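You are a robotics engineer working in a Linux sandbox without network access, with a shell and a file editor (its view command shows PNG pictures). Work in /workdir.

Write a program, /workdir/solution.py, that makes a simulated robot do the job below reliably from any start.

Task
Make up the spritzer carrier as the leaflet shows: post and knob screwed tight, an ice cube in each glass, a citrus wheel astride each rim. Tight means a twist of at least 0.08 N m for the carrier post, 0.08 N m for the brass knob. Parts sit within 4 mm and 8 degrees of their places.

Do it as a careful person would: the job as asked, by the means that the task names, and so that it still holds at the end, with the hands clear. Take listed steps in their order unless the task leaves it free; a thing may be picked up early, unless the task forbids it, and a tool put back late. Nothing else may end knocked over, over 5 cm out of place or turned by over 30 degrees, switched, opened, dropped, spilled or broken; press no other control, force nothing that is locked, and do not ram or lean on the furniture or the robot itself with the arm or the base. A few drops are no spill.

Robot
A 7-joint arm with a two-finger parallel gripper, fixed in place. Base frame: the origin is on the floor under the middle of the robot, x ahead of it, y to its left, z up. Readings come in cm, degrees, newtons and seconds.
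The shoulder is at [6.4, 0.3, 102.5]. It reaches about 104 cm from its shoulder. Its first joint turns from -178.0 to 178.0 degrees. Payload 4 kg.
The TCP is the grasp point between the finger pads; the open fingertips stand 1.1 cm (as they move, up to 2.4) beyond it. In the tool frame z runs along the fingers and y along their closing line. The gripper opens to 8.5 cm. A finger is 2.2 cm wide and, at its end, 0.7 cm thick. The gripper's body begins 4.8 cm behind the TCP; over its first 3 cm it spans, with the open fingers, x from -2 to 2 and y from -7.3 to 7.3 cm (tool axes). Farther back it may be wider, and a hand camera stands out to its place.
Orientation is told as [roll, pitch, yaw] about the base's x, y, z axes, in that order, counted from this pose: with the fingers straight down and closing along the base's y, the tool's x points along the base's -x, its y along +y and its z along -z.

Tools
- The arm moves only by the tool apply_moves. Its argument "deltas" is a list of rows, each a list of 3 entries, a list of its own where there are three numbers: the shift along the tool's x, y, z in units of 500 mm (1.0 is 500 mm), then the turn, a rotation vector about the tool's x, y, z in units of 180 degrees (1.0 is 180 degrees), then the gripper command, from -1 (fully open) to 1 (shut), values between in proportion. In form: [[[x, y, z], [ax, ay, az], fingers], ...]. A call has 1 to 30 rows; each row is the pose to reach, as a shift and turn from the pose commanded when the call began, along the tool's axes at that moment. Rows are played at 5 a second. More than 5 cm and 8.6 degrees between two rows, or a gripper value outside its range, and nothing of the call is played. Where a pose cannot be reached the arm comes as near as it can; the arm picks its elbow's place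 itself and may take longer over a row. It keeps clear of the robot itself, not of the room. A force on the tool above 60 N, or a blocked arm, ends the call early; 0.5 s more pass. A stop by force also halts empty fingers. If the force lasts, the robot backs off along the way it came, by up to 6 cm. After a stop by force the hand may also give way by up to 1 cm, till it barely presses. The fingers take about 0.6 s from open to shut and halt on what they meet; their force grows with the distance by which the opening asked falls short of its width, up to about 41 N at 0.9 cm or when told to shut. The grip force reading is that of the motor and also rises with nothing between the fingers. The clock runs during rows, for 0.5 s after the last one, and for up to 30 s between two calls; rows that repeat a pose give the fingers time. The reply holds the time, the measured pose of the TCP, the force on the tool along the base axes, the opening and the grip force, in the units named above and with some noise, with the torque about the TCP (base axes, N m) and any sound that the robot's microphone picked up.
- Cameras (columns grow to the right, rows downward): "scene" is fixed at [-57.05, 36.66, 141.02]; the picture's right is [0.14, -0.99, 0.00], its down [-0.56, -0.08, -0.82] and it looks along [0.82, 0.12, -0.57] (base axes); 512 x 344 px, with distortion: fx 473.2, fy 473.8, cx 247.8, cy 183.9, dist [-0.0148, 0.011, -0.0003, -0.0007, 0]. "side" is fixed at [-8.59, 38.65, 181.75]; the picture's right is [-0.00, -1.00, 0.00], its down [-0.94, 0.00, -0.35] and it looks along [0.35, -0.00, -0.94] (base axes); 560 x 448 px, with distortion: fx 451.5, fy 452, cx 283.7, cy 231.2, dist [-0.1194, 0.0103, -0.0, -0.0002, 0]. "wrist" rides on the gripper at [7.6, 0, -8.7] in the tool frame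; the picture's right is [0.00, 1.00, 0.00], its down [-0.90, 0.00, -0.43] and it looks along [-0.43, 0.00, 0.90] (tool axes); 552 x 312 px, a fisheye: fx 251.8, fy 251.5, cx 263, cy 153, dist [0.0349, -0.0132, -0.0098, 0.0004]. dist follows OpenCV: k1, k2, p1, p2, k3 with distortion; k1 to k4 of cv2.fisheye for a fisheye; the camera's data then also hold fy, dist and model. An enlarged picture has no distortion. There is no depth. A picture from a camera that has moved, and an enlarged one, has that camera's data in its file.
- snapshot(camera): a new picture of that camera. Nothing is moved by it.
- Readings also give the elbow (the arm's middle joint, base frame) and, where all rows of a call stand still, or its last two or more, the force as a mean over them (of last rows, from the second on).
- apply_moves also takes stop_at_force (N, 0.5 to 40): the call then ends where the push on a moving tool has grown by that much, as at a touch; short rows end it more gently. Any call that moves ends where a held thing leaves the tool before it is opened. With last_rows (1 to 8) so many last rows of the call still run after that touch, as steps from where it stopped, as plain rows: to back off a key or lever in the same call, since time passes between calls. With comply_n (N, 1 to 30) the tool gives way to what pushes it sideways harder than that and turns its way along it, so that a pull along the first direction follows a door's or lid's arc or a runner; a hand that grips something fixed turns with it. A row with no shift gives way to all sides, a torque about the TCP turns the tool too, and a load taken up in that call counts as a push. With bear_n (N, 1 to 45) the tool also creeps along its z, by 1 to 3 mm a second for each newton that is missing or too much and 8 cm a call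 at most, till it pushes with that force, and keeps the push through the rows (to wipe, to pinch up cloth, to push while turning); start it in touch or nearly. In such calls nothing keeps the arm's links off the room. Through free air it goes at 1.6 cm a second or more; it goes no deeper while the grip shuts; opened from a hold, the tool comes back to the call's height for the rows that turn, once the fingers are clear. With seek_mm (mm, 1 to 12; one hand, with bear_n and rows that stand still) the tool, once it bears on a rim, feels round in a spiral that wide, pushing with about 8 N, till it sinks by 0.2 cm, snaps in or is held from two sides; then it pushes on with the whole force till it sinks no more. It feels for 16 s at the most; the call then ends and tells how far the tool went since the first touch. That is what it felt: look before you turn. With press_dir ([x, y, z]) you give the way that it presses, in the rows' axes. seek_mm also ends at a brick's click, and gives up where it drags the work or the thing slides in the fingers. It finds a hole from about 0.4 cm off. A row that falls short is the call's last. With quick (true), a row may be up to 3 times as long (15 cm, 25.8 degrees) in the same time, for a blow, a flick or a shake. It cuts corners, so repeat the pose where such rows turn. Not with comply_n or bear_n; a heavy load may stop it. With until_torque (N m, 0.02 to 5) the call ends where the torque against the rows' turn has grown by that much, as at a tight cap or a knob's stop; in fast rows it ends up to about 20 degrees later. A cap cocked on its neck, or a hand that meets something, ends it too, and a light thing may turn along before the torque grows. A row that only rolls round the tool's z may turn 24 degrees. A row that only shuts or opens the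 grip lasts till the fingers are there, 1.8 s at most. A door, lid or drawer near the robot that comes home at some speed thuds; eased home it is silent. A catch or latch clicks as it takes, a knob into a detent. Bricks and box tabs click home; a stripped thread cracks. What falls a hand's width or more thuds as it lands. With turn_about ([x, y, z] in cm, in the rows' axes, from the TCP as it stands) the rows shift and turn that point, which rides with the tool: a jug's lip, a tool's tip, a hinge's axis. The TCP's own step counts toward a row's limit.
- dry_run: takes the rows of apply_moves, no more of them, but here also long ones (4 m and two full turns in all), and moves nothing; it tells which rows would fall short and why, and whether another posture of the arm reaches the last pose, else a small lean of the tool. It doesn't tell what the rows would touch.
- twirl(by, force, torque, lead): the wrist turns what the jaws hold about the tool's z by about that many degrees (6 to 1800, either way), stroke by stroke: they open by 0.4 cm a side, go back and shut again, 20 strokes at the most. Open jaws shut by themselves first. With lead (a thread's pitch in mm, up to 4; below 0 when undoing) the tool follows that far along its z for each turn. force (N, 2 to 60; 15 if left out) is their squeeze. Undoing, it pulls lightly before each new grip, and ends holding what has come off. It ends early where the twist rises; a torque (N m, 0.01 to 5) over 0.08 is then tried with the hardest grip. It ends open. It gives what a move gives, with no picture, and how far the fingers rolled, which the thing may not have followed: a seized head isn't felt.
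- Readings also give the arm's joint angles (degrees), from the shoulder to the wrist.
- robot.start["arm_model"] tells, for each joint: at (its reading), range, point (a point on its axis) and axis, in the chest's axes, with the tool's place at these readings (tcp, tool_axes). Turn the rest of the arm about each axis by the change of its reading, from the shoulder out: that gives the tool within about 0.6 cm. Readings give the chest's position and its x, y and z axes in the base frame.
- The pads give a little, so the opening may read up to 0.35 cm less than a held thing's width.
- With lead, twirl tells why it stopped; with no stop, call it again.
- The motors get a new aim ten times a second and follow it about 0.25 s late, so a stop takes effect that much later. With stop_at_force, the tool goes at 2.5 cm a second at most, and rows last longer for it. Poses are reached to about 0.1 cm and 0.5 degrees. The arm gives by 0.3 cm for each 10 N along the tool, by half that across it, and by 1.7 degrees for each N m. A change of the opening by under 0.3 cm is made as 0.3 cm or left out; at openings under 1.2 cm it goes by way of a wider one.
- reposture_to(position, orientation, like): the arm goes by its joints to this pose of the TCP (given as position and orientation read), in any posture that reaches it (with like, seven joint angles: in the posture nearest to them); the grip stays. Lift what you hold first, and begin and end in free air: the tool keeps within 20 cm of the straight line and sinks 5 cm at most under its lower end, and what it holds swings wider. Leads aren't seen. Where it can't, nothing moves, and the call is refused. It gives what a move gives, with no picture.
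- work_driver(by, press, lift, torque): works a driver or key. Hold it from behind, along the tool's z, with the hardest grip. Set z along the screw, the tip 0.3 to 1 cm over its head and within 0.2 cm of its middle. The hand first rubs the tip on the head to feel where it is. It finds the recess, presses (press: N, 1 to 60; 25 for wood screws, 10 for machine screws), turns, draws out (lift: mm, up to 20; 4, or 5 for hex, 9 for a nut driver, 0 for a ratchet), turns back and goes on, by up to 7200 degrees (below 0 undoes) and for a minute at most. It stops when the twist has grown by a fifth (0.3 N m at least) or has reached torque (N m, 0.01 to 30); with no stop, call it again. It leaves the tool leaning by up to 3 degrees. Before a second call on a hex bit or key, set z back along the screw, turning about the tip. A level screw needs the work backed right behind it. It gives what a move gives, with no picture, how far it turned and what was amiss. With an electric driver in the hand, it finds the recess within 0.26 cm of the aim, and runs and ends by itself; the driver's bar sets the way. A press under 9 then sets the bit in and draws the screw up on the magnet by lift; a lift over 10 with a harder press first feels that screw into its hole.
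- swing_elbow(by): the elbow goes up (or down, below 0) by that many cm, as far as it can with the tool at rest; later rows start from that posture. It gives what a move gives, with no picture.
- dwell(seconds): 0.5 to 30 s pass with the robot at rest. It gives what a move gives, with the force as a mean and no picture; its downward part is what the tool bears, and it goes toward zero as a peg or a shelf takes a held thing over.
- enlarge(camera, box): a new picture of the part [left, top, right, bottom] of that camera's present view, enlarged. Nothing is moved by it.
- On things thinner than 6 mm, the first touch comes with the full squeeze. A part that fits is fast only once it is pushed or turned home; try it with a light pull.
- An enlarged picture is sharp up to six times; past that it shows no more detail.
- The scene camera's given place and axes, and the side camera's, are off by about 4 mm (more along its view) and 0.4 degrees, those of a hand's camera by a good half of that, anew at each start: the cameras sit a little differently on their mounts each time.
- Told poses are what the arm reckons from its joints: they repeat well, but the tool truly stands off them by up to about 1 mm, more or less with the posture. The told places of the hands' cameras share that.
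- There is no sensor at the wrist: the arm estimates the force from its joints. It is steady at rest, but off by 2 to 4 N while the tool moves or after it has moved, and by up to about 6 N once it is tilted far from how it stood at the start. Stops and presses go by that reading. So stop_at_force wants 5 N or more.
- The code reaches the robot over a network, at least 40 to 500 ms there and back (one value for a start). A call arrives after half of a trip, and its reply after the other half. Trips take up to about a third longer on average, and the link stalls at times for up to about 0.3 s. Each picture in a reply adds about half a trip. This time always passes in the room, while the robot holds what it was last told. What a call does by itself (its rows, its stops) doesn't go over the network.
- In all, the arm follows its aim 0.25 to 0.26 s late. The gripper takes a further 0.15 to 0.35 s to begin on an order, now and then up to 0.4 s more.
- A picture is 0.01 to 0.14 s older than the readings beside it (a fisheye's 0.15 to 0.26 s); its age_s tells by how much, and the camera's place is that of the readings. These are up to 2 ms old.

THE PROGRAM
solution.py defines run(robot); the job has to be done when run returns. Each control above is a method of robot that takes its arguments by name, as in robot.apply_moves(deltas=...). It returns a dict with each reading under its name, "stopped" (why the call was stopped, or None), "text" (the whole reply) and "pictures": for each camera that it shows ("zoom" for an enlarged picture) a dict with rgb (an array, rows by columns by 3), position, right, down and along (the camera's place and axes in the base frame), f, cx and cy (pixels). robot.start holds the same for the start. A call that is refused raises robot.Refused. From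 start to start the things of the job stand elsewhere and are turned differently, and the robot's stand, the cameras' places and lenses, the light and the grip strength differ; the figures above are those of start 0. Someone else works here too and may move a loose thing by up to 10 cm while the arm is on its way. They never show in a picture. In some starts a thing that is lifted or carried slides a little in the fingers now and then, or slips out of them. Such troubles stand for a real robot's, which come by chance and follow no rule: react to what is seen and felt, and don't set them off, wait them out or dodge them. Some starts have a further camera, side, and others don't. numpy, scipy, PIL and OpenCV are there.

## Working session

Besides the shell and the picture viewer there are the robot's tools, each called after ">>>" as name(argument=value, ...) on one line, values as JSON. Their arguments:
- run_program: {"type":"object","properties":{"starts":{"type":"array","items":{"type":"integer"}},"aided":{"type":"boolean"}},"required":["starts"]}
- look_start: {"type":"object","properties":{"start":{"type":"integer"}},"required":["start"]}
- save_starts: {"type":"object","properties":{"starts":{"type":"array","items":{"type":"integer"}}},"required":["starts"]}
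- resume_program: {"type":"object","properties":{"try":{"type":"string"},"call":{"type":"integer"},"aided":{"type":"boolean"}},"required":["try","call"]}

Start 0 reads:
time: 0.0
position: [47.86, -2.52, 105.72]
orientation: [-0.1, -0.1, 0.1]
wrist_force: [0.0, 0.0, 0.0]
torque: [0.0, 0.0, 0.0]
finger_gap: 8.52
grasp_force: 0.1
joint angles: [126.2, -44.4, 83.5, 88.0, 44.5, 95.9, 140.6]
elbow: [23.99, -22.71, 133.01]
chest position: [0.0, -0.01, 102.47]
chest axes: [[1.0, 0.0002, 0.0], [-0.0002, 1.0, 0.0], [0.0, 0.0, 1.0]]
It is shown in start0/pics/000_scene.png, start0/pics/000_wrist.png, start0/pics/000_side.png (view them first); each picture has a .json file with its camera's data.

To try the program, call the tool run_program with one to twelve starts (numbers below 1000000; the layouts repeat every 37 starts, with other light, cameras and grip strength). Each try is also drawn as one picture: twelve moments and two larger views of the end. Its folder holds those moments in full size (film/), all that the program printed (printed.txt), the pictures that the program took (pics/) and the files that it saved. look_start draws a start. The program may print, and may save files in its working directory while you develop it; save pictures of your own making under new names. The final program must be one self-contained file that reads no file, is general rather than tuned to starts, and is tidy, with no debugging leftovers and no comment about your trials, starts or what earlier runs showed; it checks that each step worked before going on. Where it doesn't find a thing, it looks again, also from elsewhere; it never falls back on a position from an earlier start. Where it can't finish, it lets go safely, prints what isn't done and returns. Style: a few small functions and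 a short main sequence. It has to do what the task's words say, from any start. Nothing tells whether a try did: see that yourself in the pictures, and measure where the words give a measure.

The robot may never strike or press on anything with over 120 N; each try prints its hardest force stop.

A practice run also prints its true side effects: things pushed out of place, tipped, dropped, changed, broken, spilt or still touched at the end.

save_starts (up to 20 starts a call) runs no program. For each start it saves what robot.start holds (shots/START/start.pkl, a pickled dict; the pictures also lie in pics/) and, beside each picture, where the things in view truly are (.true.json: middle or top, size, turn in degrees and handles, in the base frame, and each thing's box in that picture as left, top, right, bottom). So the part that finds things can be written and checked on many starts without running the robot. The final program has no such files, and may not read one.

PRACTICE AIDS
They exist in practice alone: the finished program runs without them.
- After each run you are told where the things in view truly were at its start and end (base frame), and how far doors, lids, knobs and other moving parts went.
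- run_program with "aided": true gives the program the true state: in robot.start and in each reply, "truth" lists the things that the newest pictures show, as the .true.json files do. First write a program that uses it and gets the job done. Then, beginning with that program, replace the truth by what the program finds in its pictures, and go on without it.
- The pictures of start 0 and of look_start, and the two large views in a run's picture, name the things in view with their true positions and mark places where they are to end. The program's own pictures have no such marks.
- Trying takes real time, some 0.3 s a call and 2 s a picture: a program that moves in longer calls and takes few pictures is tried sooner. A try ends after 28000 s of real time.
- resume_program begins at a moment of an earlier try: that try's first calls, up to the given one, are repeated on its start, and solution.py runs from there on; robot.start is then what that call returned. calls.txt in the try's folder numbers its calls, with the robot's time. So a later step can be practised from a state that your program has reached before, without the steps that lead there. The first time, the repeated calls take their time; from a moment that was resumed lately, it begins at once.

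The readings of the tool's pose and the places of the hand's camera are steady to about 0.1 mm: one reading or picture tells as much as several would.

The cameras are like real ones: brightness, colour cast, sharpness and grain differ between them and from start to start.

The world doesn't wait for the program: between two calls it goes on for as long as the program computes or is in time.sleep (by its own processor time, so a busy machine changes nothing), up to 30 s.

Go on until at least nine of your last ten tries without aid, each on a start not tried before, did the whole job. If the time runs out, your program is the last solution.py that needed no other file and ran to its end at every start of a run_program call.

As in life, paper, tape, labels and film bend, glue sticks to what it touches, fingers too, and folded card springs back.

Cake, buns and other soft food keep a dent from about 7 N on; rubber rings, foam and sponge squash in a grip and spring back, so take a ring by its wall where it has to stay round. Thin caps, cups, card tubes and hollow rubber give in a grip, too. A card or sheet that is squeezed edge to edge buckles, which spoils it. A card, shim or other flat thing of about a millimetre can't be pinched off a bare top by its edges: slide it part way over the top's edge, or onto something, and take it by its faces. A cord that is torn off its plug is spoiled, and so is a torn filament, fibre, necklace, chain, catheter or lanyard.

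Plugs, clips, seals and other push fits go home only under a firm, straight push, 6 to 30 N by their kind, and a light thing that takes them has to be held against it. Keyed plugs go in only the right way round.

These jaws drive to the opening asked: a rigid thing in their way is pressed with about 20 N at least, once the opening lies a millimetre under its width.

```bash
cd /workdir; ls -laR . | head -50; cat start0/pics/*.json; nproc; free -g; python3 -V
```

```text
.:
total 16
drwxr-xr-x  4 agent agent 4096 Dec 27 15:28 .
drwxr-xr-x 22 root  root  4096 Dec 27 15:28 ..
drwxr-xr-x  2 agent agent 4096 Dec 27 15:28 pics
drwxr-xr-x  3 agent agent 4096 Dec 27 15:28 start0

./pics:
total 8
drwxr-xr-x 2 agent agent 4096 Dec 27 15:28 .
drwxr-xr-x 4 agent agent 4096 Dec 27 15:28 ..

./start0:
total 12
drwxr-xr-x 3 agent agent 4096 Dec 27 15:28 .
drwxr-xr-x 4 agent agent 4096 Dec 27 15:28 ..
drwxr-xr-x 2 agent agent 4096 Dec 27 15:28 pics

./start0/pics:
total 924
drwxr-xr-x 2 agent agent   4096 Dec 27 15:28 .
drwxr-xr-x 3 agent agent   4096 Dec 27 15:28 ..
-rw-r--r-- 1 agent agent    274 Jan  1  1970 000_scene.json
-rw-r--r-- 1 agent agent 287827 Jan  1  1970 000_scene.png
-rw-r--r-- 1 agent agent    271 Jan  1  1970 000_side.json
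-rw-r--r-- 1 agent agent 389221 Jan  1  1970 000_side.png
-rw-r--r-- 1 agent agent    270 Jan  1  1970 000_wrist.json
-rw-r--r-- 1 agent agent 239719 Jan  1  1970 000_wrist.png
{"position": [-57.05, 36.66, 141.02], "right": [0.1405, -0.9901, 0.0], "down": [-0.56, -0.0794, -0.8247], "along": [0.8165, 0.1158, -0.5656], "f": 473.2, "cx": 247.8, "cy": 183.9, "fy": 473.8, "dist": [-0.0148, 0.011, -0.0003, -0.0007, 0], "model": "radial", "age_s": 0.101}{"position": [-8.59, 38.65, 181.75], "right": [-0.0042, -1.0, 0.0], "down": [-0.9383, 0.0039, -0.3457], "along": [0.3457, -0.0014, -0.9384], "f": 451.5, "cx": 283.7, "cy": 231.2, "fy": 452.0, "dist": [-0.1194, 0.0103, -0.0, -0.0002, 0], "model": "radial", "age_s": 0.109}{"position": [40.3, -2.53, 114.44], "right": [-0.001, 1.0, -0.0016], "down": [0.9014, 0.0016, 0.4331], "along": [0.4331, -0.0009, -0.9014], "f": 251.8, "cx": 263.0, "cy": 153.0, "fy": 251.5, "dist": [0.0349, -0.0132, -0.0098, 0.0004], "model": "fisheye", "age_s": 0.217}2
               total        used        free      shared  buff/cache   available
Mem:               3           0           3           0           0           3
Swap:              0           0           0
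Python 3.13.15
```

View /workdir/start0/pics/000_scene.png

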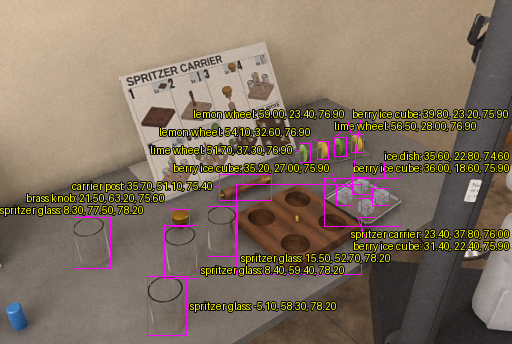

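View /workdir/start0/pics/000_wrist.png

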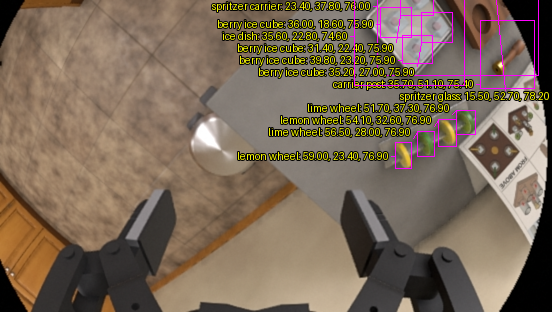

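View /workdir/start0/pics/000_side.png

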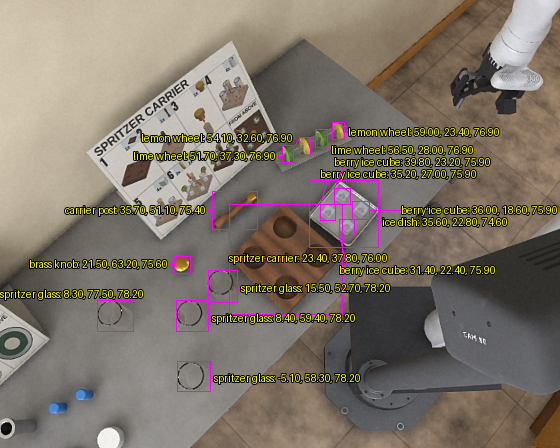

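>>> save_starts(starts=[0,1,2,3,4,5,6,7,8,9,10,11,12,13,14,15,16,17,18,19])

```text
shots/0: start.pkl, pics/000_scene.true.json, pics/000_wrist.true.json, pics/000_side.true.json
shots/1: start.pkl, pics/000_scene.true.json, pics/000_wrist.true.json, pics/000_side.true.json
shots/2: start.pkl, pics/000_scene.true.json, pics/000_wrist.true.json, pics/000_side.true.json
shots/3: start.pkl, pics/000_scene.true.json, pics/000_wrist.true.json, pics/000_side.true.json
shots/4: start.pkl, pics/000_scene.true.json, pics/000_wrist.true.json, pics/000_side.true.json
shots/5: start.pkl, pics/000_scene.true.json, pics/000_wrist.true.json, pics/000_side.true.json
shots/6: start.pkl, pics/000_scene.true.json, pics/000_wrist.true.json, pics/000_side.true.json
shots/7: start.pkl, pics/000_scene.true.json, pics/000_wrist.true.json, pics/000_side.true.json
shots/8: start.pkl, pics/000_scene.true.json, pics/000_wrist.true.json, pics/000_side.true.json
shots/9: start.pkl, pics/000_scene.true.json, pics/000_wrist.true.json, pics/000_side.true.json
shots/10: start.pkl, pics/000_scene.true.json, pics/000_wrist.true.json, pics/000_side.true.json
shots/11: start.pkl, pics/000_scene.true.json, pics/000_wrist.true.json, pics/000_side.true.json
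shots/12: start.pkl, pics/000_scene.true.json, pics/000_wrist.true.json, pics/000_side.true.json
shots/13: start.pkl, pics/000_scene.true.json, pics/000_wrist.true.json, pics/000_side.true.json
shots/14: start.pkl, pics/000_scene.true.json, pics/000_wrist.true.json, pics/000_side.true.json
shots/15: start.pkl, pics/000_scene.true.json, pics/000_wrist.true.json, pics/000_side.true.json
shots/16: start.pkl, pics/000_scene.true.json, pics/000_wrist.true.json, pics/000_side.true.json
shots/17: start.pkl, pics/000_scene.true.json, pics/000_wrist.true.json, pics/000_side.true.json
shots/18: start.pkl, pics/000_scene.true.json, pics/000_wrist.true.json, pics/000_side.true.json
shots/19: start.pkl, pics/000_scene.true.json, pics/000_wrist.true.json, pics/000_side.true.json
```

```bash
cd /workdir; ls shots/0 shots/0/pics; cat shots/0/pics/000_side.true.json; python3 -c "
import pickle
d=pickle.load(open('shots/0/start.pkl','rb'))
for k,v in d.items():
    if k=='pictures':
        for c,p in v.items(): print(c,{a:(b if a!='rgb' else b.shape) for a,b in p.items()})
    else: print(k,':',v)
"; pip list 2>/dev/null
```

```text
shots/0:
pics
start.pkl

shots/0/pics:
000_scene.json
000_scene.png
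000_scene.true.json
000_side.json
000_side.png
000_side.true.json
000_wrist.json
000_wrist.png
000_wrist.true.json
{"time_s": 0.0, "things": [{"name": "spritzer carrier", "centre": [23.4, 37.8, 76.0], "size": [19.6, 19.6, 4.0], "yaw": -133.0, "tilt": 0, "foot_top_z": [74.0, 78.0], "box": [229, 204, 342, 314]}, {"name": "spritzer glass", "centre": [-5.1, 58.3, 78.2], "size": [5.8, 5.8, 8.5], "yaw": -19.0, "tilt": 0, "foot_top_z": [74.0, 82.5], "box": [177, 361, 210, 391]}, {"name": "berry ice cube", "centre": [31.4, 22.4, 75.9], "size": [2.8, 2.8, 2.8], "yaw": -46.0, "tilt": 0, "foot_top_z": [74.5, 77.3], "box": [339, 219, 354, 235]}, {"name": "lime wheel", "centre": [51.7, 37.3, 76.9], "size": [4.8, 0.8, 4.7], "yaw": 28.0, "tilt": 0, "foot_top_z": [74.5, 79.3], "box": [282, 145, 293, 162]}, {"name": "spritzer glass", "centre": [8.3, 77.5, 78.2], "size": [5.8, 5.8, 8.5], "yaw": -112.0, "tilt": 0, "foot_top_z": [74.0, 82.5], "box": [97, 300, 133, 331]}, {"name": "berry ice cube", "centre": [36.0, 18.6, 75.9], "size": [2.8, 2.8, 2.8], "yaw": -42.0, "tilt": 0, "foot_top_z": [74.5, 77.3], "box": [352, 201, 369, 219]}, {"name": "lemon wheel", "centre": [54.1, 32.6, 76.9], "size": [4.8, 0.8, 4.7], "yaw": 28.0, "tilt": 0, "foot_top_z": [74.5, 79.3], "box": [299, 137, 310, 155]}, {"name": "spritzer glass", "centre": [15.5, 52.7, 78.2], "size": [5.8, 5.8, 8.5], "yaw": 99.0, "tilt": 0, "foot_top_z": [74.0, 82.5], "box": [208, 270, 237, 302]}, {"name": "berry ice cube", "centre": [35.2, 27.0, 75.9], "size": [2.8, 2.8, 2.8], "yaw": -38.0, "tilt": 0, "foot_top_z": [74.5, 77.3], "box": [320, 204, 335, 220]}, {"name": "lime wheel", "centre": [56.5, 28.0, 76.9], "size": [4.8, 0.8, 4.7], "yaw": 28.0, "tilt": 0, "foot_top_z": [74.5, 79.3], "box": [315, 129, 327, 147]}, {"name": "spritzer glass",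 "centre": [8.4, 59.4, 78.2], "size": [5.8, 5.8, 8.5], "yaw": -35.0, "tilt": 0, "foot_top_z": [74.0, 82.5], "box": [176, 300, 208, 331]}, {"name": "berry ice cube", "centre": [39.8, 23.2, 75.9], "size": [2.8, 2.8, 2.8], "yaw": -34.0, "tilt": 0, "foot_top_z": [74.5, 77.3], "box": [334, 188, 350, 204]}, {"name": "lemon wheel", "centre": [59.0, 23.4, 76.9], "size": [4.8, 0.8, 4.7], "yaw": 28.0, "tilt": 0, "foot_top_z": [74.5, 79.3], "box": [332, 122, 344, 139]}, {"name": "carrier post", "centre": [35.7, 51.1, 75.4], "size": [3.0, 3.0, 13.5], "yaw": 129.0, "tilt": 91, "foot_top_z": [73.8, 77.0], "box": [212, 191, 257, 229]}, {"name": "brass knob", "centre": [21.5, 63.2, 75.6], "size": [3.8, 3.8, 3.3], "yaw": -137.0, "tilt": 0, "foot_top_z": [74.0, 77.3], "box": [174, 256, 190, 273]}, {"name": "ice dish", "centre": [35.6, 22.8, 74.6], "size": [13.5, 13.5, 1.2], "yaw": -40.0, "tilt": 0, "foot_top_z": [74.0, 75.2], "box": [309, 180, 378, 247]}]}stopped : None
text : time: 0.0
position: [47.86, -2.52, 105.72]
orientation: [-0.1, -0.1, 0.1]
wrist_force: [0.0, 0.0, 0.0]
torque: [0.0, 0.0, 0.0]
finger_gap: 8.52
grasp_force: 0.1
joint angles: [126.2, -44.4, 83.5, 88.0, 44.5, 95.9, 140.6]
elbow: [23.99, -22.71, 133.01]
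chest position: [0.0, -0.01, 102.47]
chest axes: [[1.0, 0.0002, 0.0], [-0.0002, 1.0, 0.0], [0.0, 0.0, 1.0]]
time : 0.0
position : [47.86, -2.52, 105.72]
orientation : [-0.1, -0.1, 0.1]
wrist_force : [0.0, 0.0, 0.0]
torque : [0.0, 0.0, 0.0]
finger_gap : 8.52
grasp_force : 0.1
joint angles : [126.2, -44.4, 83.5, 88.0, 44.5, 95.9, 140.6]
elbow : [23.99, -22.71, 133.01]
chest position : [0.0, -0.01, 102.47]
chest axes : [[1.0, 0.0002, 0.0], [-0.0002, 1.0, 0.0], [0.0, 0.0, 1.0]]
scene {'position': array([-57.05,  36.66, 141.02]), 'right': array([ 0.1405, -0.9901,  0.    ]), 'down': array([-0.56  , -0.0794, -0.8247]), 'along': array([ 0.8165,  0.1158, -0.5656]), 'f': 473.2, 'cx': 247.8, 'cy': 183.9, 'fy': 473.8, 'dist': array([-0.0148,  0.011 , -0.0003, -0.0007,  0.    ]), 'model': 'radial', 'age_s': 0.101, 'rgb': (344, 512, 3)}
wrist {'position': array([ 40.3 ,  -2.53, 114.44]), 'right': array([-0.001 ,  1.    , -0.0016]), 'down': array([0.9014, 0.0016, 0.4331]), 'along': array([ 4.331e-01, -9.000e-04, -9.014e-01]), 'f': 251.8, 'cx': 263.0, 'cy': 153.0, 'fy': 251.5, 'dist': array([ 0.0349, -0.0132, -0.0098,  0.0004]), 'model': 'fisheye', 'age_s': 0.217, 'rgb': (312, 552, 3)}
side {'position': array([ -8.59,  38.65, 181.75]), 'right': array([-0.0042, -1.    ,  0.    ]), 'down': array([-0.9383,  0.0039, -0.3457]), 'along': array([ 0.3457, -0.0014, -0.9384]), 'f': 451.5, 'cx': 283.7, 'cy': 231.2, 'fy': 452.0, 'dist': array([-0.1194,  0.0103, -0.    , -0.0002,  0.    ]), 'model': 'radial', 'age_s': 0.109, 'rgb': (448, 560, 3)}
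arm_model : {'at': [126.24, -44.42, 83.49, 88.04, 44.51, 95.94, 140.56], 'range': [[-175.0, 175.0], [-126.0, 126.0], [-175.0, 175.0], [2.0, 145.0], [-175.0, 175.0], [-117.0, 117.0], [-175.0, 175.0]], 'point': [[6.0, 0.0, -12.84], [6.43, 0.32, 0.0], [15.65, -11.18, 15.03], [24.03, -22.73, 30.5], [39.69, -9.22, 33.1], [47.81, -2.5, 34.2], [47.83, -2.52, 17.46]], 'axis': [[0.0, 0.0, 1.0], [-0.8066, -0.5911, 0.0], [-0.4137, 0.5645, -0.7143], [-0.5109, 0.5054, 0.6953], [-0.7672, -0.633, -0.1037], [-0.6362, 0.7715, -0.0027], [-0.0019, 0.0019, 1.0]], 'slides': [False, False, False, False, False, False, False], 'tcp': [47.86, -2.55, 3.25], 'tool_axes': [[-1.0, -0.0011, -0.0019], [-0.0011, 1.0, -0.0019], [0.0019, -0.0019, -1.0]]}
```

>>> save_starts(starts=[20,21,22,23,24,25,26,27,28,29,30,31,32,33,34,35,36])

```text
shots/20: start.pkl, pics/000_scene.true.json, pics/000_wrist.true.json, pics/000_side.true.json
shots/21: start.pkl, pics/000_scene.true.json, pics/000_wrist.true.json, pics/000_side.true.json
shots/22: start.pkl, pics/000_scene.true.json, pics/000_wrist.true.json, pics/000_side.true.json
shots/23: start.pkl, pics/000_scene.true.json, pics/000_wrist.true.json, pics/000_side.true.json
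shots/24: start.pkl, pics/000_scene.true.json, pics/000_wrist.true.json, pics/000_side.true.json
shots/25: start.pkl, pics/000_scene.true.json, pics/000_wrist.true.json, pics/000_side.true.json
shots/26: start.pkl, pics/000_scene.true.json, pics/000_wrist.true.json, pics/000_side.true.json
shots/27: start.pkl, pics/000_scene.true.json, pics/000_wrist.true.json, pics/000_side.true.json
shots/28: start.pkl, pics/000_scene.true.json, pics/000_wrist.true.json, pics/000_side.true.json
shots/29: start.pkl, pics/000_scene.true.json, pics/000_wrist.true.json, pics/000_side.true.json
shots/30: start.pkl, pics/000_scene.true.json, pics/000_wrist.true.json, pics/000_side.true.json
shots/31: start.pkl, pics/000_scene.true.json, pics/000_wrist.true.json, pics/000_side.true.json
shots/32: start.pkl, pics/000_scene.true.json, pics/000_wrist.true.json, pics/000_side.true.json
shots/33: start.pkl, pics/000_scene.true.json, pics/000_wrist.true.json, pics/000_side.true.json
shots/34: start.pkl, pics/000_scene.true.json, pics/000_wrist.true.json, pics/000_side.true.json
shots/35: start.pkl, pics/000_scene.true.json, pics/000_wrist.true.json, pics/000_side.true.json
shots/36: start.pkl, pics/000_scene.true.json, pics/000_wrist.true.json, pics/000_side.true.json
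```

```bash
cd /workdir; mkdir -p tmp; cat > tmp/mont.py <<'E'
import pickle,numpy as np,cv2
for cam,name,sc in (('scene','scene',1),('side','side',0.85)):
  for g in range(4):
    ims=[]
    for s in range(g*12,min(37,g*12+12)):
        d=pickle.load(open(f'shots/{s}/start.pkl','rb'))
        im=d['pictures'][cam]['rgb'][:,:,::-1].copy() if cam in d['pictures'] else np.zeros((448,560,3),np.uint8)
        if g==0 or 1: print(s,cam,im.shape,d['pictures'][cam]['position'],d['pictures'][cam]['f'],d['position'],d['chest position'])
        im=cv2.resize(im,(512,int(344 if cam=='scene' else 410)))
        cv2.putText(im,str(s),(5,20),0,0.7,(0,0,255),2)
        ims.append(im)
    while len(ims)%3: ims.append(ims[0]*0)
    cv2.imwrite(f'tmp/m_{name}{g}.png',np.vstack([np.hstack(ims[i:i+3]) for i in range(0,len(ims),3)]))
E
python3 tmp/mont.py; python3 -c "import cv2,scipy,numpy;print(cv2.__version__,scipy.__version__,numpy.__version__)"
```

```text
0 scene (344, 512, 3) [-57.05  36.66 141.02] 473.2 [47.86, -2.52, 105.72] [0.0, -0.01, 102.47]
1 scene (344, 512, 3) [-16.34  71.02 158.69] 365.9 [50.44, 7.41, 99.83] [-0.02, -0.01, 102.47]
2 scene (344, 512, 3) [ 59.75 -25.2  147.78] 443.7 [26.1, 37.87, 103.17] [0.01, 0.01, 102.49]
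3 scene (344, 512, 3) [-25.3   40.33 166.92] 427.8 [48.83, -9.92, 104.35] [0.01, 0.01, 102.47]
4 scene (344, 512, 3) [ 66.84 -36.96 139.24] 423.8 [36.42, 32.43, 101.77] [-0.02, -0.0, 102.46]
5 scene (344, 512, 3) [ 57.64 -55.86 176.76] 481.0 [30.31, 35.82, 107.0] [-0.01, -0.0, 102.48]
6 scene (344, 512, 3) [-29.52  49.91 161.94] 391.2 [48.67, 24.29, 107.47] [0.01, 0.01, 102.49]
7 scene (344, 512, 3) [ 50.4  -20.32 166.08] 441.1 [18.56, 42.32, 100.38] [0.01, -0.01, 102.49]
8 scene (344, 512, 3) [ 38.75 -38.54 140.4 ] 453.1 [31.35, 39.55, 101.97] [-0.01, 0.0, 102.5]
9 scene (344, 512, 3) [ 57.32 -26.74 147.65] 458.4 [19.16, 41.76, 107.37] [0.02, -0.0, 102.48]
10 scene (344, 512, 3) [-15.93  71.6  139.  ] 380.0 [44.09, 31.75, 104.51] [-0.0, 0.0, 102.49]
11 scene (344, 512, 3) [-14.87  51.51 163.19] 354.6 [43.16, 2.01, 108.12] [-0.02, -0.01, 102.5]
12 scene (344, 512, 3) [-19.09  70.14 160.56] 416.6 [33.86, 31.11, 108.08] [0.0, 0.01, 102.49]
13 scene (344, 512, 3) [ 58.53  -6.68 158.  ] 462.2 [21.67, 40.95, 109.41] [-0.01, 0.01, 102.47]
14 scene (344, 512, 3) [-37.25  55.82 150.46] 407.8 [45.04, -9.2, 104.37] [0.01, -0.02, 102.48]
15 scene (344, 512, 3) [-26.04  45.55 150.73] 414.3 [38.29, 17.37, 108.91] [0.01, 0.0, 102.49]
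16 scene (344, 512, 3) [-35.45  39.73 141.6 ] 449.4 [45.76, -2.59, 103.14] [0.02, 0.0, 102.48]
17 scene (344, 512, 3) [-65.06  66.06 168.62] 481.0 [32.24, 39.83, 102.89] [-0.0, -0.0, 102.48]
18 scene (344, 512, 3) [-33.48  67.12 148.79] 437.6 [36.35, 28.17, 104.82] [-0.01, -0.01, 102.48]
19 scene (344, 512, 3) [-17.17  67.04 152.03] 360.4 [53.23, -4.17, 103.59] [0.0, -0.01, 102.48]
20 scene (344, 512, 3) [ 62.83 -15.47 159.08] 433.8 [27.73, 32.67, 105.36] [-0.0, 0.0, 102.48]
21 scene (344, 512, 3) [-49.18  57.1  145.24] 431.3 [45.95, -0.18, 106.64] [-0.0, 0.0, 102.5]
22 scene (344, 512, 3) [-11.67  57.28 161.09] 331.8 [48.64, 1.55, 99.74] [-0.01, 0.01, 102.48]
23 scene (344, 512, 3) [-23.36  44.33 140.23] 399.7 [45.2, 17.22, 103.28] [0.01, -0.0, 102.49]
24 scene (344, 512, 3) [-24.25  68.34 149.19] 363.5 [45.8, 25.97, 104.29] [0.0, -0.01, 102.47]
25 scene (344, 512, 3) [ 74.85 -24.66 145.8 ] 441.8 [45.93, -2.27, 109.36] [0.0, -0.0, 102.48]
26 scene (344, 512, 3) [-59.05  41.07 172.77] 481.0 [34.56, 33.52, 108.48] [0.0, 0.02, 102.48]
27 scene (344, 512, 3) [-18.25  47.42 171.65] 457.5 [53.78, -7.64, 102.95] [-0.0, 0.0, 102.47]
28 scene (344, 512, 3) [ 54.81 -53.18 172.05] 481.0 [35.5, 28.36, 98.53] [0.02, -0.01, 102.46]
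29 scene (344, 512, 3) [-52.62  65.55 173.3 ] 481.0 [48.07, 25.37, 99.07] [0.01, -0.01, 102.49]
30 scene (344, 512, 3) [ 50.51 -23.62 138.06] 433.6 [15.05, 43.46, 105.26] [0.01, -0.01, 102.49]
31 scene (344, 512, 3) [-35.84  56.42 155.29] 387.7 [46.04, -0.8, 106.39] [-0.0, 0.01, 102.49]
32 scene (344, 512, 3) [-41.96  54.61 154.04] 400.5 [43.62, 14.59, 102.72] [-0.0, -0.0, 102.48]
33 scene (344, 512, 3) [-64.21  51.47 178.22] 481.0 [50.69, -14.32, 103.9] [-0.0, -0.0, 102.48]
34 scene (344, 512, 3) [ -9.64  76.62 156.93] 334.6 [38.15, 26.86, 108.8] [-0.01, 0.0, 102.47]
35 scene (344, 512, 3) [-61.43  47.13 170.36] 481.0 [45.41, -8.19, 105.06] [0.01, 0.0, 102.48]
36 scene (344, 512, 3) [-37.53  59.91 140.83] 445.8 [43.2, 10.28, 109.5] [-0.0, -0.01, 102.47]
0 side (448, 560, 3) [ -8.59  38.65 181.75] 451.5 [47.86, -2.52, 105.72] [0.0, -0.01, 102.47]
1 side (448, 560, 3) [ 37.35  31.95 179.85] 550.4 [50.44, 7.41, 99.83] [-0.02, -0.01, 102.47]
2 side (448, 560, 3) [ 17.37  24.45 176.07] 451.9 [26.1, 37.87, 103.17] [0.01, 0.01, 102.49]
3 side (448, 560, 3) [ 44.51  44.86 186.06] 530.0 [48.83, -9.92, 104.35] [0.01, 0.01, 102.47]
4 side (448, 560, 3) [  0.38  27.91 205.86] 550.4 [36.42, 32.43, 101.77] [-0.02, -0.0, 102.46]
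5 side (448, 560, 3) [ -9.64  22.49 208.93] 550.4 [30.31, 35.82, 107.0] [-0.01, -0.0, 102.48]
6 side (448, 560, 3) [ 10.86  67.63 213.23] 521.1 [48.67, 24.29, 107.47] [0.01, 0.01, 102.49]
7 side (448, 560, 3) [ 35.07  62.78 178.87] 400.8 [18.56, 42.32, 100.38] [0.01, -0.01, 102.49]
8 side (448, 560, 3) [ 44.96  57.72 212.67] 548.2 [31.35, 39.55, 101.97] [-0.01, 0.0, 102.5]
9 side (448, 560, 3) [ 13.29  33.88 179.49] 485.8 [19.16, 41.76, 107.37] [0.02, -0.0, 102.48]
10 side (448, 560, 3) [ 49.08  43.7  176.34] 467.5 [44.09, 31.75, 104.51] [-0.0, 0.0, 102.49]
11 side (448, 560, 3) [ 50.16  49.7  179.74] 487.9 [43.16, 2.01, 108.12] [-0.02, -0.01, 102.5]
12 side (448, 560, 3) [ 39.62  52.54 179.61] 439.5 [33.86, 31.11, 108.08] [0.0, 0.01, 102.49]
13 side (448, 560, 3) [ 43.57  54.29 180.23] 489.5 [21.67, 40.95, 109.41] [-0.01, 0.01, 102.47]
14 side (448, 560, 3) [ 31.79  11.7  182.85] 546.1 [45.04, -9.2, 104.37] [0.01, -0.02, 102.48]
15 side (448, 560, 3) [ 26.14  26.34 177.25] 519.7 [38.29, 17.37, 108.91] [0.01, 0.0, 102.49]
16 side (448, 560, 3) [ 20.76  25.74 180.11] 458.9 [45.76, -2.59, 103.14] [0.02, 0.0, 102.48]
17 side (448, 560, 3) [ 21.24   2.55 209.69] 550.4 [32.24, 39.83, 102.89] [-0.0, -0.0, 102.48]
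18 side (448, 560, 3) [ 40.02  54.08 213.23] 550.4 [36.35, 28.17, 104.82] [-0.01, -0.01, 102.48]
19 side (448, 560, 3) [ 29.83  16.9  178.74] 474.8 [53.23, -4.17, 103.59] [0.0, -0.01, 102.48]
20 side (448, 560, 3) [ 38.69  56.82 176.36] 393.0 [27.73, 32.67, 105.36] [-0.0, 0.0, 102.48]
21 side (448, 560, 3) [ -4.13  27.07 180.11] 434.7 [45.95, -0.18, 106.64] [-0.0, 0.0, 102.5]
22 side (448, 560, 3) [ 48.04  44.28 182.22] 487.8 [48.64, 1.55, 99.74] [-0.01, 0.01, 102.48]
23 side (448, 560, 3) [ 52.06  43.91 175.8 ] 539.0 [45.2, 17.22, 103.28] [0.01, -0.0, 102.49]
24 side (448, 560, 3) [ 42.84  55.56 179.08] 491.6 [45.8, 25.97, 104.29] [0.0, -0.01, 102.47]
25 side (448, 560, 3) [ 42.56  49.98 181.27] 407.0 [45.93, -2.27, 109.36] [0.0, -0.0, 102.48]
26 side (448, 560, 3) [  8.31  18.32 212.43] 550.4 [34.56, 33.52, 108.48] [0.0, 0.02, 102.48]
27 side (448, 560, 3) [ 30.73  13.96 187.38] 415.1 [53.78, -7.64, 102.95] [-0.0, 0.0, 102.47]
28 side (448, 560, 3) [ 33.99  18.82 176.77] 489.8 [35.5, 28.36, 98.53] [0.02, -0.01, 102.46]
29 side (448, 560, 3) [ 53.59  23.86 213.26] 550.4 [48.07, 25.37, 99.07] [0.01, -0.01, 102.49]
30 side (448, 560, 3) [ 26.18  35.02 177.61] 515.5 [15.05, 43.46, 105.26] [0.01, -0.01, 102.49]
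31 side (448, 560, 3) [ 11.67  17.54 180.32] 521.6 [46.04, -0.8, 106.39] [-0.0, 0.01, 102.49]
32 side (448, 560, 3) [-15.44  21.57 211.16] 550.4 [43.62, 14.59, 102.72] [-0.0, -0.0, 102.48]
33 side (448, 560, 3) [ 29.43  40.48 191.8 ] 517.4 [50.69, -14.32, 103.9] [-0.0, -0.0, 102.48]
34 side (448, 560, 3) [  8.21   4.58 205.39] 550.4 [38.15, 26.86, 108.8] [-0.01, 0.0, 102.47]
35 side (448, 560, 3) [ 16.29  23.36 181.47] 445.7 [45.41, -8.19, 105.06] [0.01, 0.0, 102.48]
36 side (448, 560, 3) [ 24.56  24.36 180.84] 514.6 [43.2, 10.28, 109.5] [-0.0, -0.01, 102.47]
4.12.0 1.16.1 2.3.5
```

View /workdir/tmp/m_scene0.png

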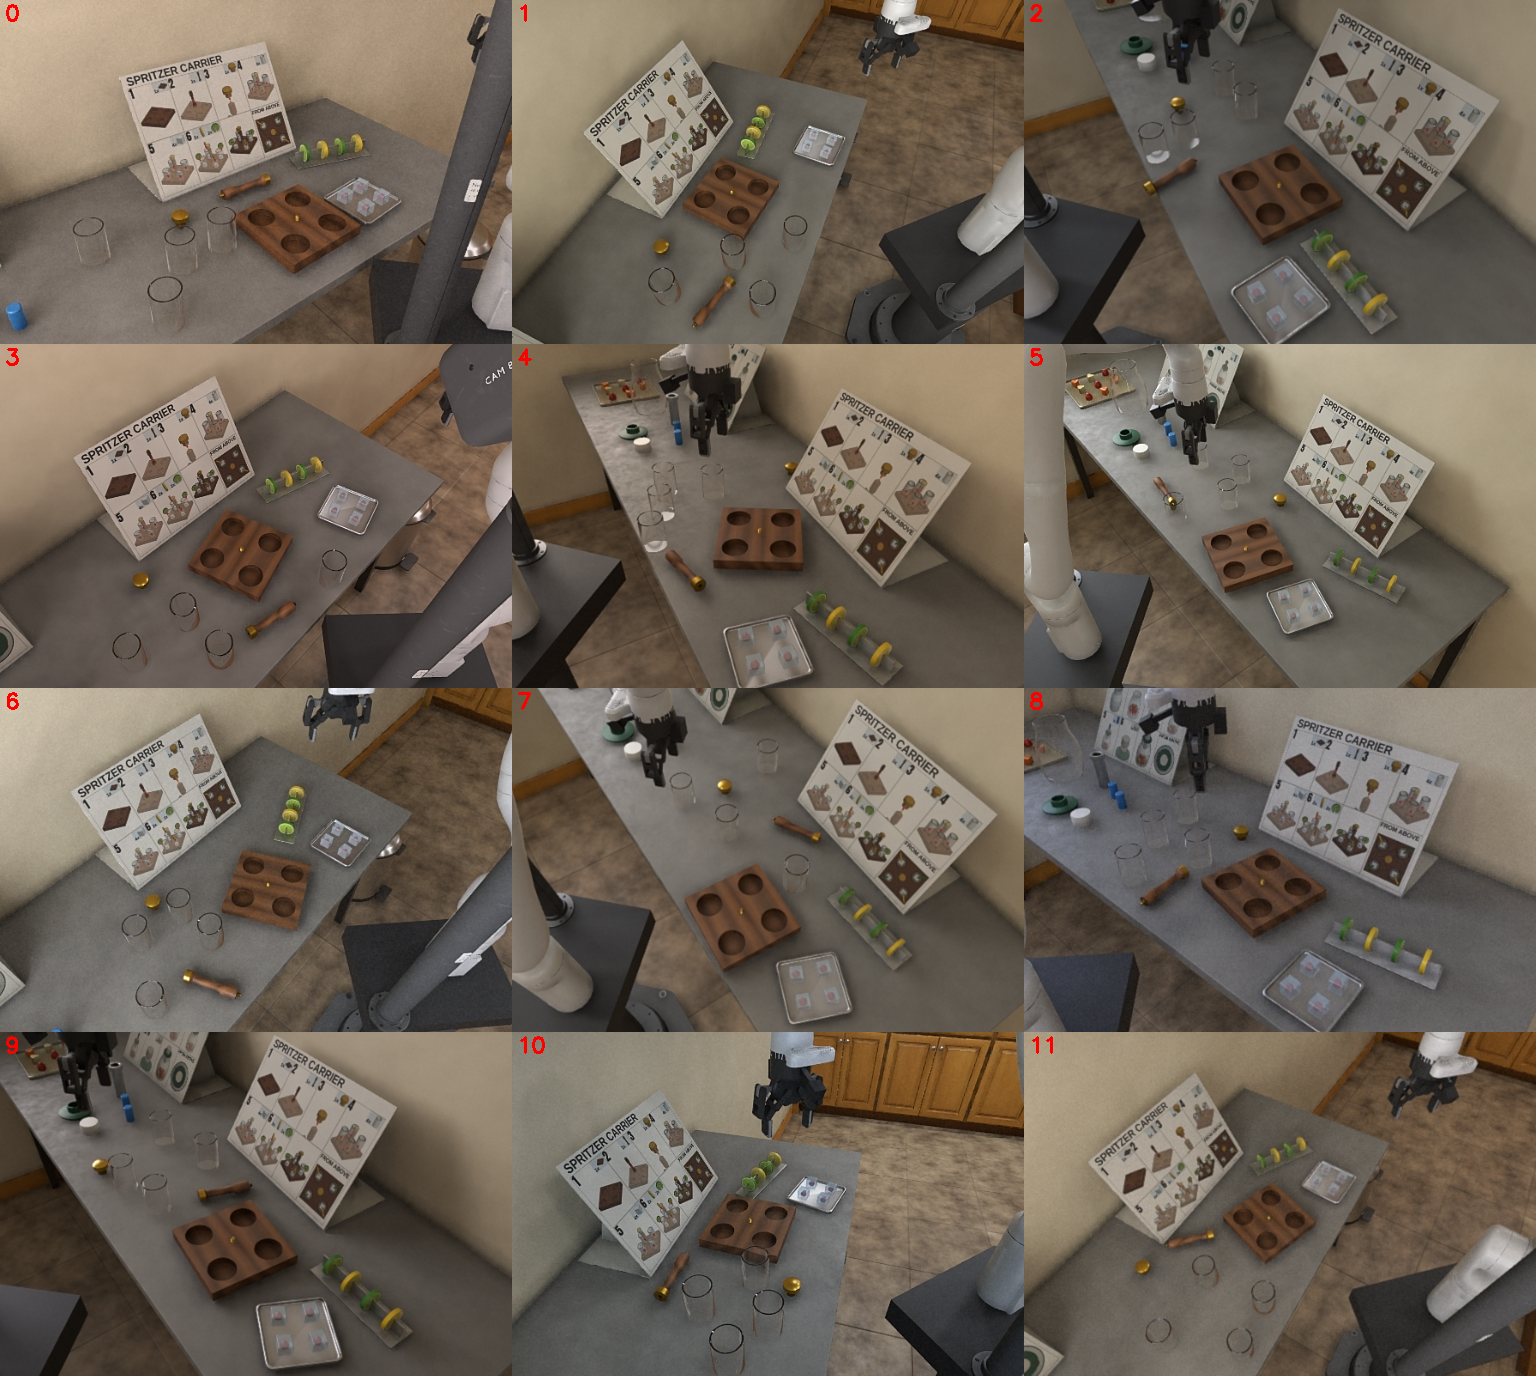

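View /workdir/tmp/m_side0.png

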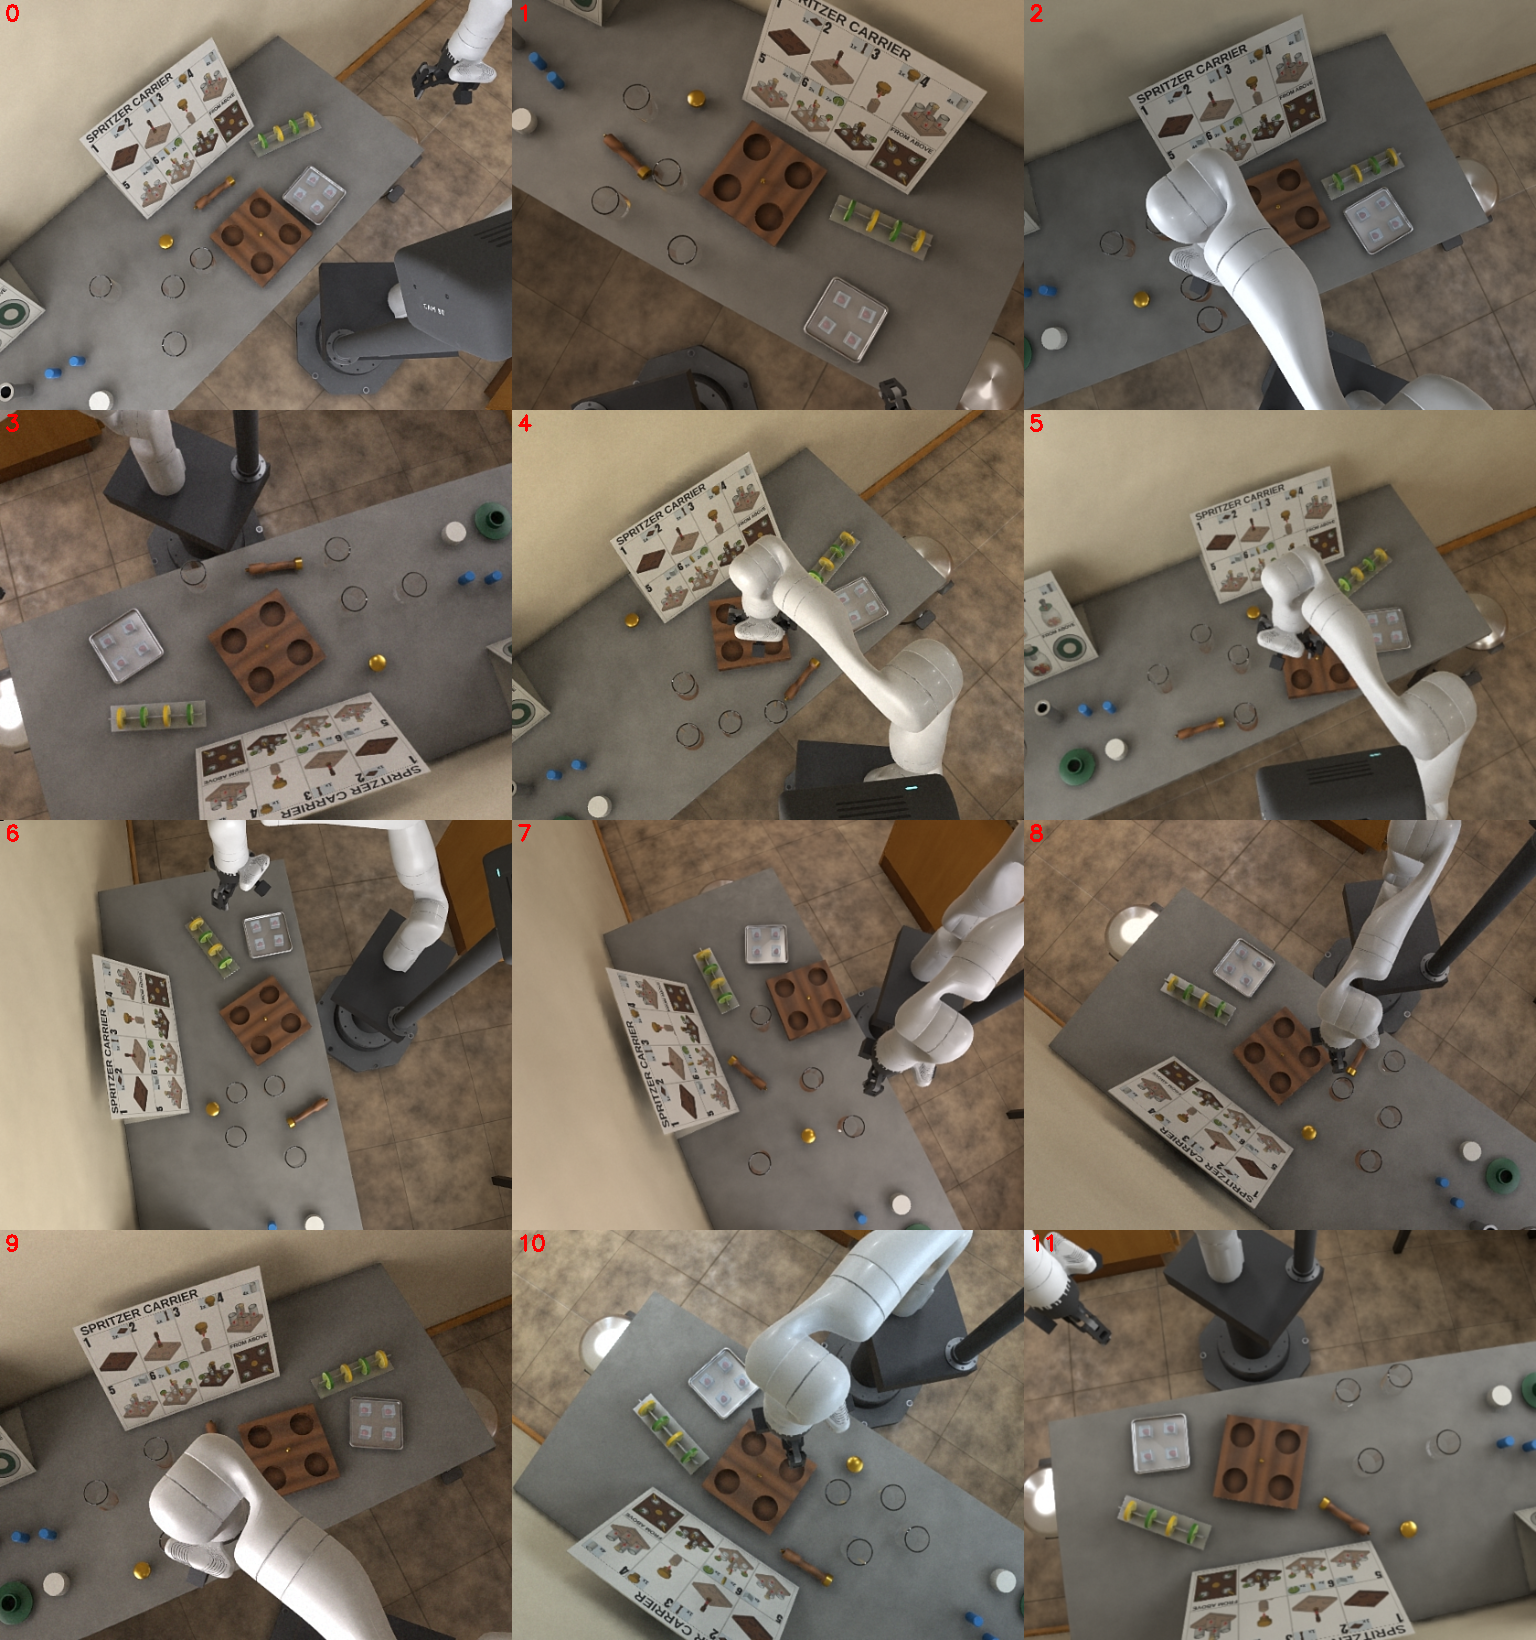

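```bash
cd /workdir; cat > solution.py <<'E'
import numpy as np, cv2
def run(robot):
    print([m for m in dir(robot) if not m.startswith('_')])
    boxes={'scene':[[115,40,300,205],[115,55,210,135],[195,40,290,120],[140,120,230,200],[215,100,305,180],[210,165,280,205],[160,200,200,235],[285,125,375,175],[320,170,410,230],[230,180,370,280],[65,210,120,270]],
    'side':[[205,185,265,235],[275,115,355,175],[305,175,385,255],[225,200,345,320]]}
    for c,bs in boxes.items():
        for b in bs:
            r=robot.enlarge(camera=c,box=b)
            p=r['pictures']['zoom']
            print(c,b,{k:(v if k!='rgb' else v.shape) for k,v in p.items()}, r['time'] if 'time' in r else None)
    print(r['text'])
E
```

```text
(no output)
```

>>> run_program(starts=[0])

```text
start 0: the program ran to its end; ended at 7 s after 15 calls; force stops 0; side effects: none; picture: runs/003_start0/film.png
truly, at the start (base frame, cm): spritzer carrier middle [23.4, 37.8, 76.0], turned -133.0 degrees; spritzer glass middle [-5.1, 58.3, 78.2], turned -19.0 degrees; berry ice cube middle [31.4, 22.4, 75.9], turned -46.0 degrees; lime wheel middle [51.7, 37.3, 76.9], turned 28.0 degrees; spritzer glass middle [8.3, 77.5, 78.2], turned -112.0 degrees; berry ice cube middle [36.0, 18.6, 75.9], turned -42.0 degrees; lemon wheel middle [54.1, 32.6, 76.9], turned 28.0 degrees; spritzer glass middle [15.5, 52.7, 78.2], turned 99.0 degrees; berry ice cube middle [35.2, 27.0, 75.9], turned -38.0 degrees; lime wheel middle [56.5, 28.0, 76.9], turned 28.0 degrees; spritzer glass middle [8.4, 59.4, 78.2], turned -35.0 degrees; berry ice cube middle [39.8, 23.2, 75.9], turned -34.0 degrees; lemon wheel middle [59.0, 23.4, 76.9], turned 28.0 degrees; carrier post middle [35.7, 51.1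, 75.4], turned 129.0 degrees; brass knob middle [21.5, 63.2, 75.6], turned -137.0 degrees; ice dish middle [35.6, 22.8, 74.6], turned -40.0 degrees
truly, at the end (base frame, cm): spritzer carrier middle [23.4, 37.8, 76.0], turned -133.0 degrees; spritzer glass middle [-5.1, 58.3, 78.2], turned -19.0 degrees; berry ice cube middle [31.4, 22.4, 75.9], turned -46.0 degrees; lime wheel middle [51.7, 37.3, 76.9], turned 28.0 degrees; spritzer glass middle [8.3, 77.5, 78.2], turned -112.0 degrees; berry ice cube middle [36.0, 18.6, 75.9], turned -42.0 degrees; lemon wheel middle [54.1, 32.6, 76.9], turned 28.0 degrees; spritzer glass middle [15.5, 52.7, 78.2], turned 99.0 degrees; berry ice cube middle [35.2, 27.0, 75.9], turned -38.0 degrees; lime wheel middle [56.5, 28.0, 76.9], turned 28.0 degrees; spritzer glass middle [8.4, 59.4, 78.2], turned -35.0 degrees; berry ice cube middle [39.8, 23.2, 75.9], turned -34.0 degrees; lemon wheel middle [59.0, 23.4, 76.9], turned 28.0 degrees; carrier post middle [35.7, 51.1, 75.4], turned 129.0 degrees; brass knob middle [21.5, 63.2, 75.6], turned -137.0 degrees; ice dish middle [35.6, 22.8, 74.6], turned -40.0 degrees
 -0.0794, -0.8247]), 'along': array([ 0.8165,  0.1158, -0.5656]), 'f': 4677.2, 'cx': 925.9, 'cy': -158.9, 'age_s': 0.113, 'rgb': (346, 512, 3)} None
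scene [285, 125, 375, 175] {'position': array([-57.05,  36.66, 141.02]), 'right': array([ 0.1405, -0.9901,  0.    ]), 'down': array([-0.56  , -0.0794, -0.8247]), 'along': array([ 0.8165,  0.1158, -0.5656]), 'f': 2685.9, 'cx': -211.2, 'cy': 365.1, 'age_s': 0.1, 'rgb': (346, 512, 3)} None
scene [320, 170, 410, 230] {'position': array([-57.05,  36.66, 141.02]), 'right': array([ 0.1405, -0.9901,  0.    ]), 'down': array([-0.56  , -0.0794, -0.8247]), 'along': array([ 0.8165,  0.1158, -0.5656]), 'f': 2680.8, 'cx': -409.4, 'cy': 81.4, 'age_s': 0.091, 'rgb': (346, 512, 3)} None
scene [230, 180, 370, 280] {'position': array([-57.05,  36.66, 141.02]), 'right': array([ 0.1405, -0.9901,  0.    ]), 'down': array([-0.56  , -0.0794, -0.8247]), 'along': array([ 0.8165,  0.1158, -0.5656]), 'f': 1634.0, 'cx': 75.1, 'cy': 13.3, 'age_s': 0.092, 'rgb': (346, 512, 3)} None
scene [65, 210, 120, 270] {'position': array([-57.05,  36.66, 141.02]), 'right': array([ 0.1405, -0.9901,  0.    ]), 'down': array([-0.56  , -0.0794, -0.8247]), 'along': array([ 0.8165,  0.1158, -0.5656]), 'f': 2723.4, 'cx': 1150.5, 'cy': -150.4, 'age_s': 0.113, 'rgb': (346, 512, 3)} None
side [205, 185, 265, 235] {'position': array([ -8.59,  38.65, 181.75]), 'right': array([-0.0042, -1.    ,  0.    ]), 'down': array([-0.9383,  0.0039, -0.3457]), 'along': array([ 0.3457, -0.0014, -0.9384]), 'f': 4011.6, 'cx': 714.1, 'cy': 411.5, 'age_s': 0.088, 'rgb': (445, 560, 3)} None
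side [275, 115, 355, 175] {'position': array([ -8.59,  38.65, 181.75]), 'right': array([-0.0042, -1.    ,  0.    ]), 'down': array([-0.9383,  0.0039, -0.3457]), 'along': array([ 0.3457, -0.0014, -0.9384]), 'f': 3126.5, 'cx': 60.8, 'cy': 823.8, 'age_s': 0.092, 'rgb': (445, 560, 3)} None
side [305, 175, 385, 255] {'position': array([ -8.59,  38.65, 181.75]), 'right': array([-0.0042, -1.    ,  0.    ]), 'down': array([-0.9383,  0.0039, -0.3457]), 'along': array([ 0.3457, -0.0014, -0.9384]), 'f': 2498.2, 'cx': -61.4, 'cy': 312.9, 'age_s': 0.117, 'rgb': (445, 560, 3)} None
side [225, 200, 345, 320] {'position': array([ -8.59,  38.65, 181.75]), 'right': array([-0.0042, -1.    ,  0.    ]), 'down': array([-0.9383,  0.0039, -0.3457]), 'along': array([ 0.3457, -0.0014, -0.9384]), 'f': 1668.0, 'cx': 275.0, 'cy': 115.5, 'age_s': 0.111, 'rgb': (445, 560, 3)} None
3.69 times; it has an f, cx and cy of its own
```

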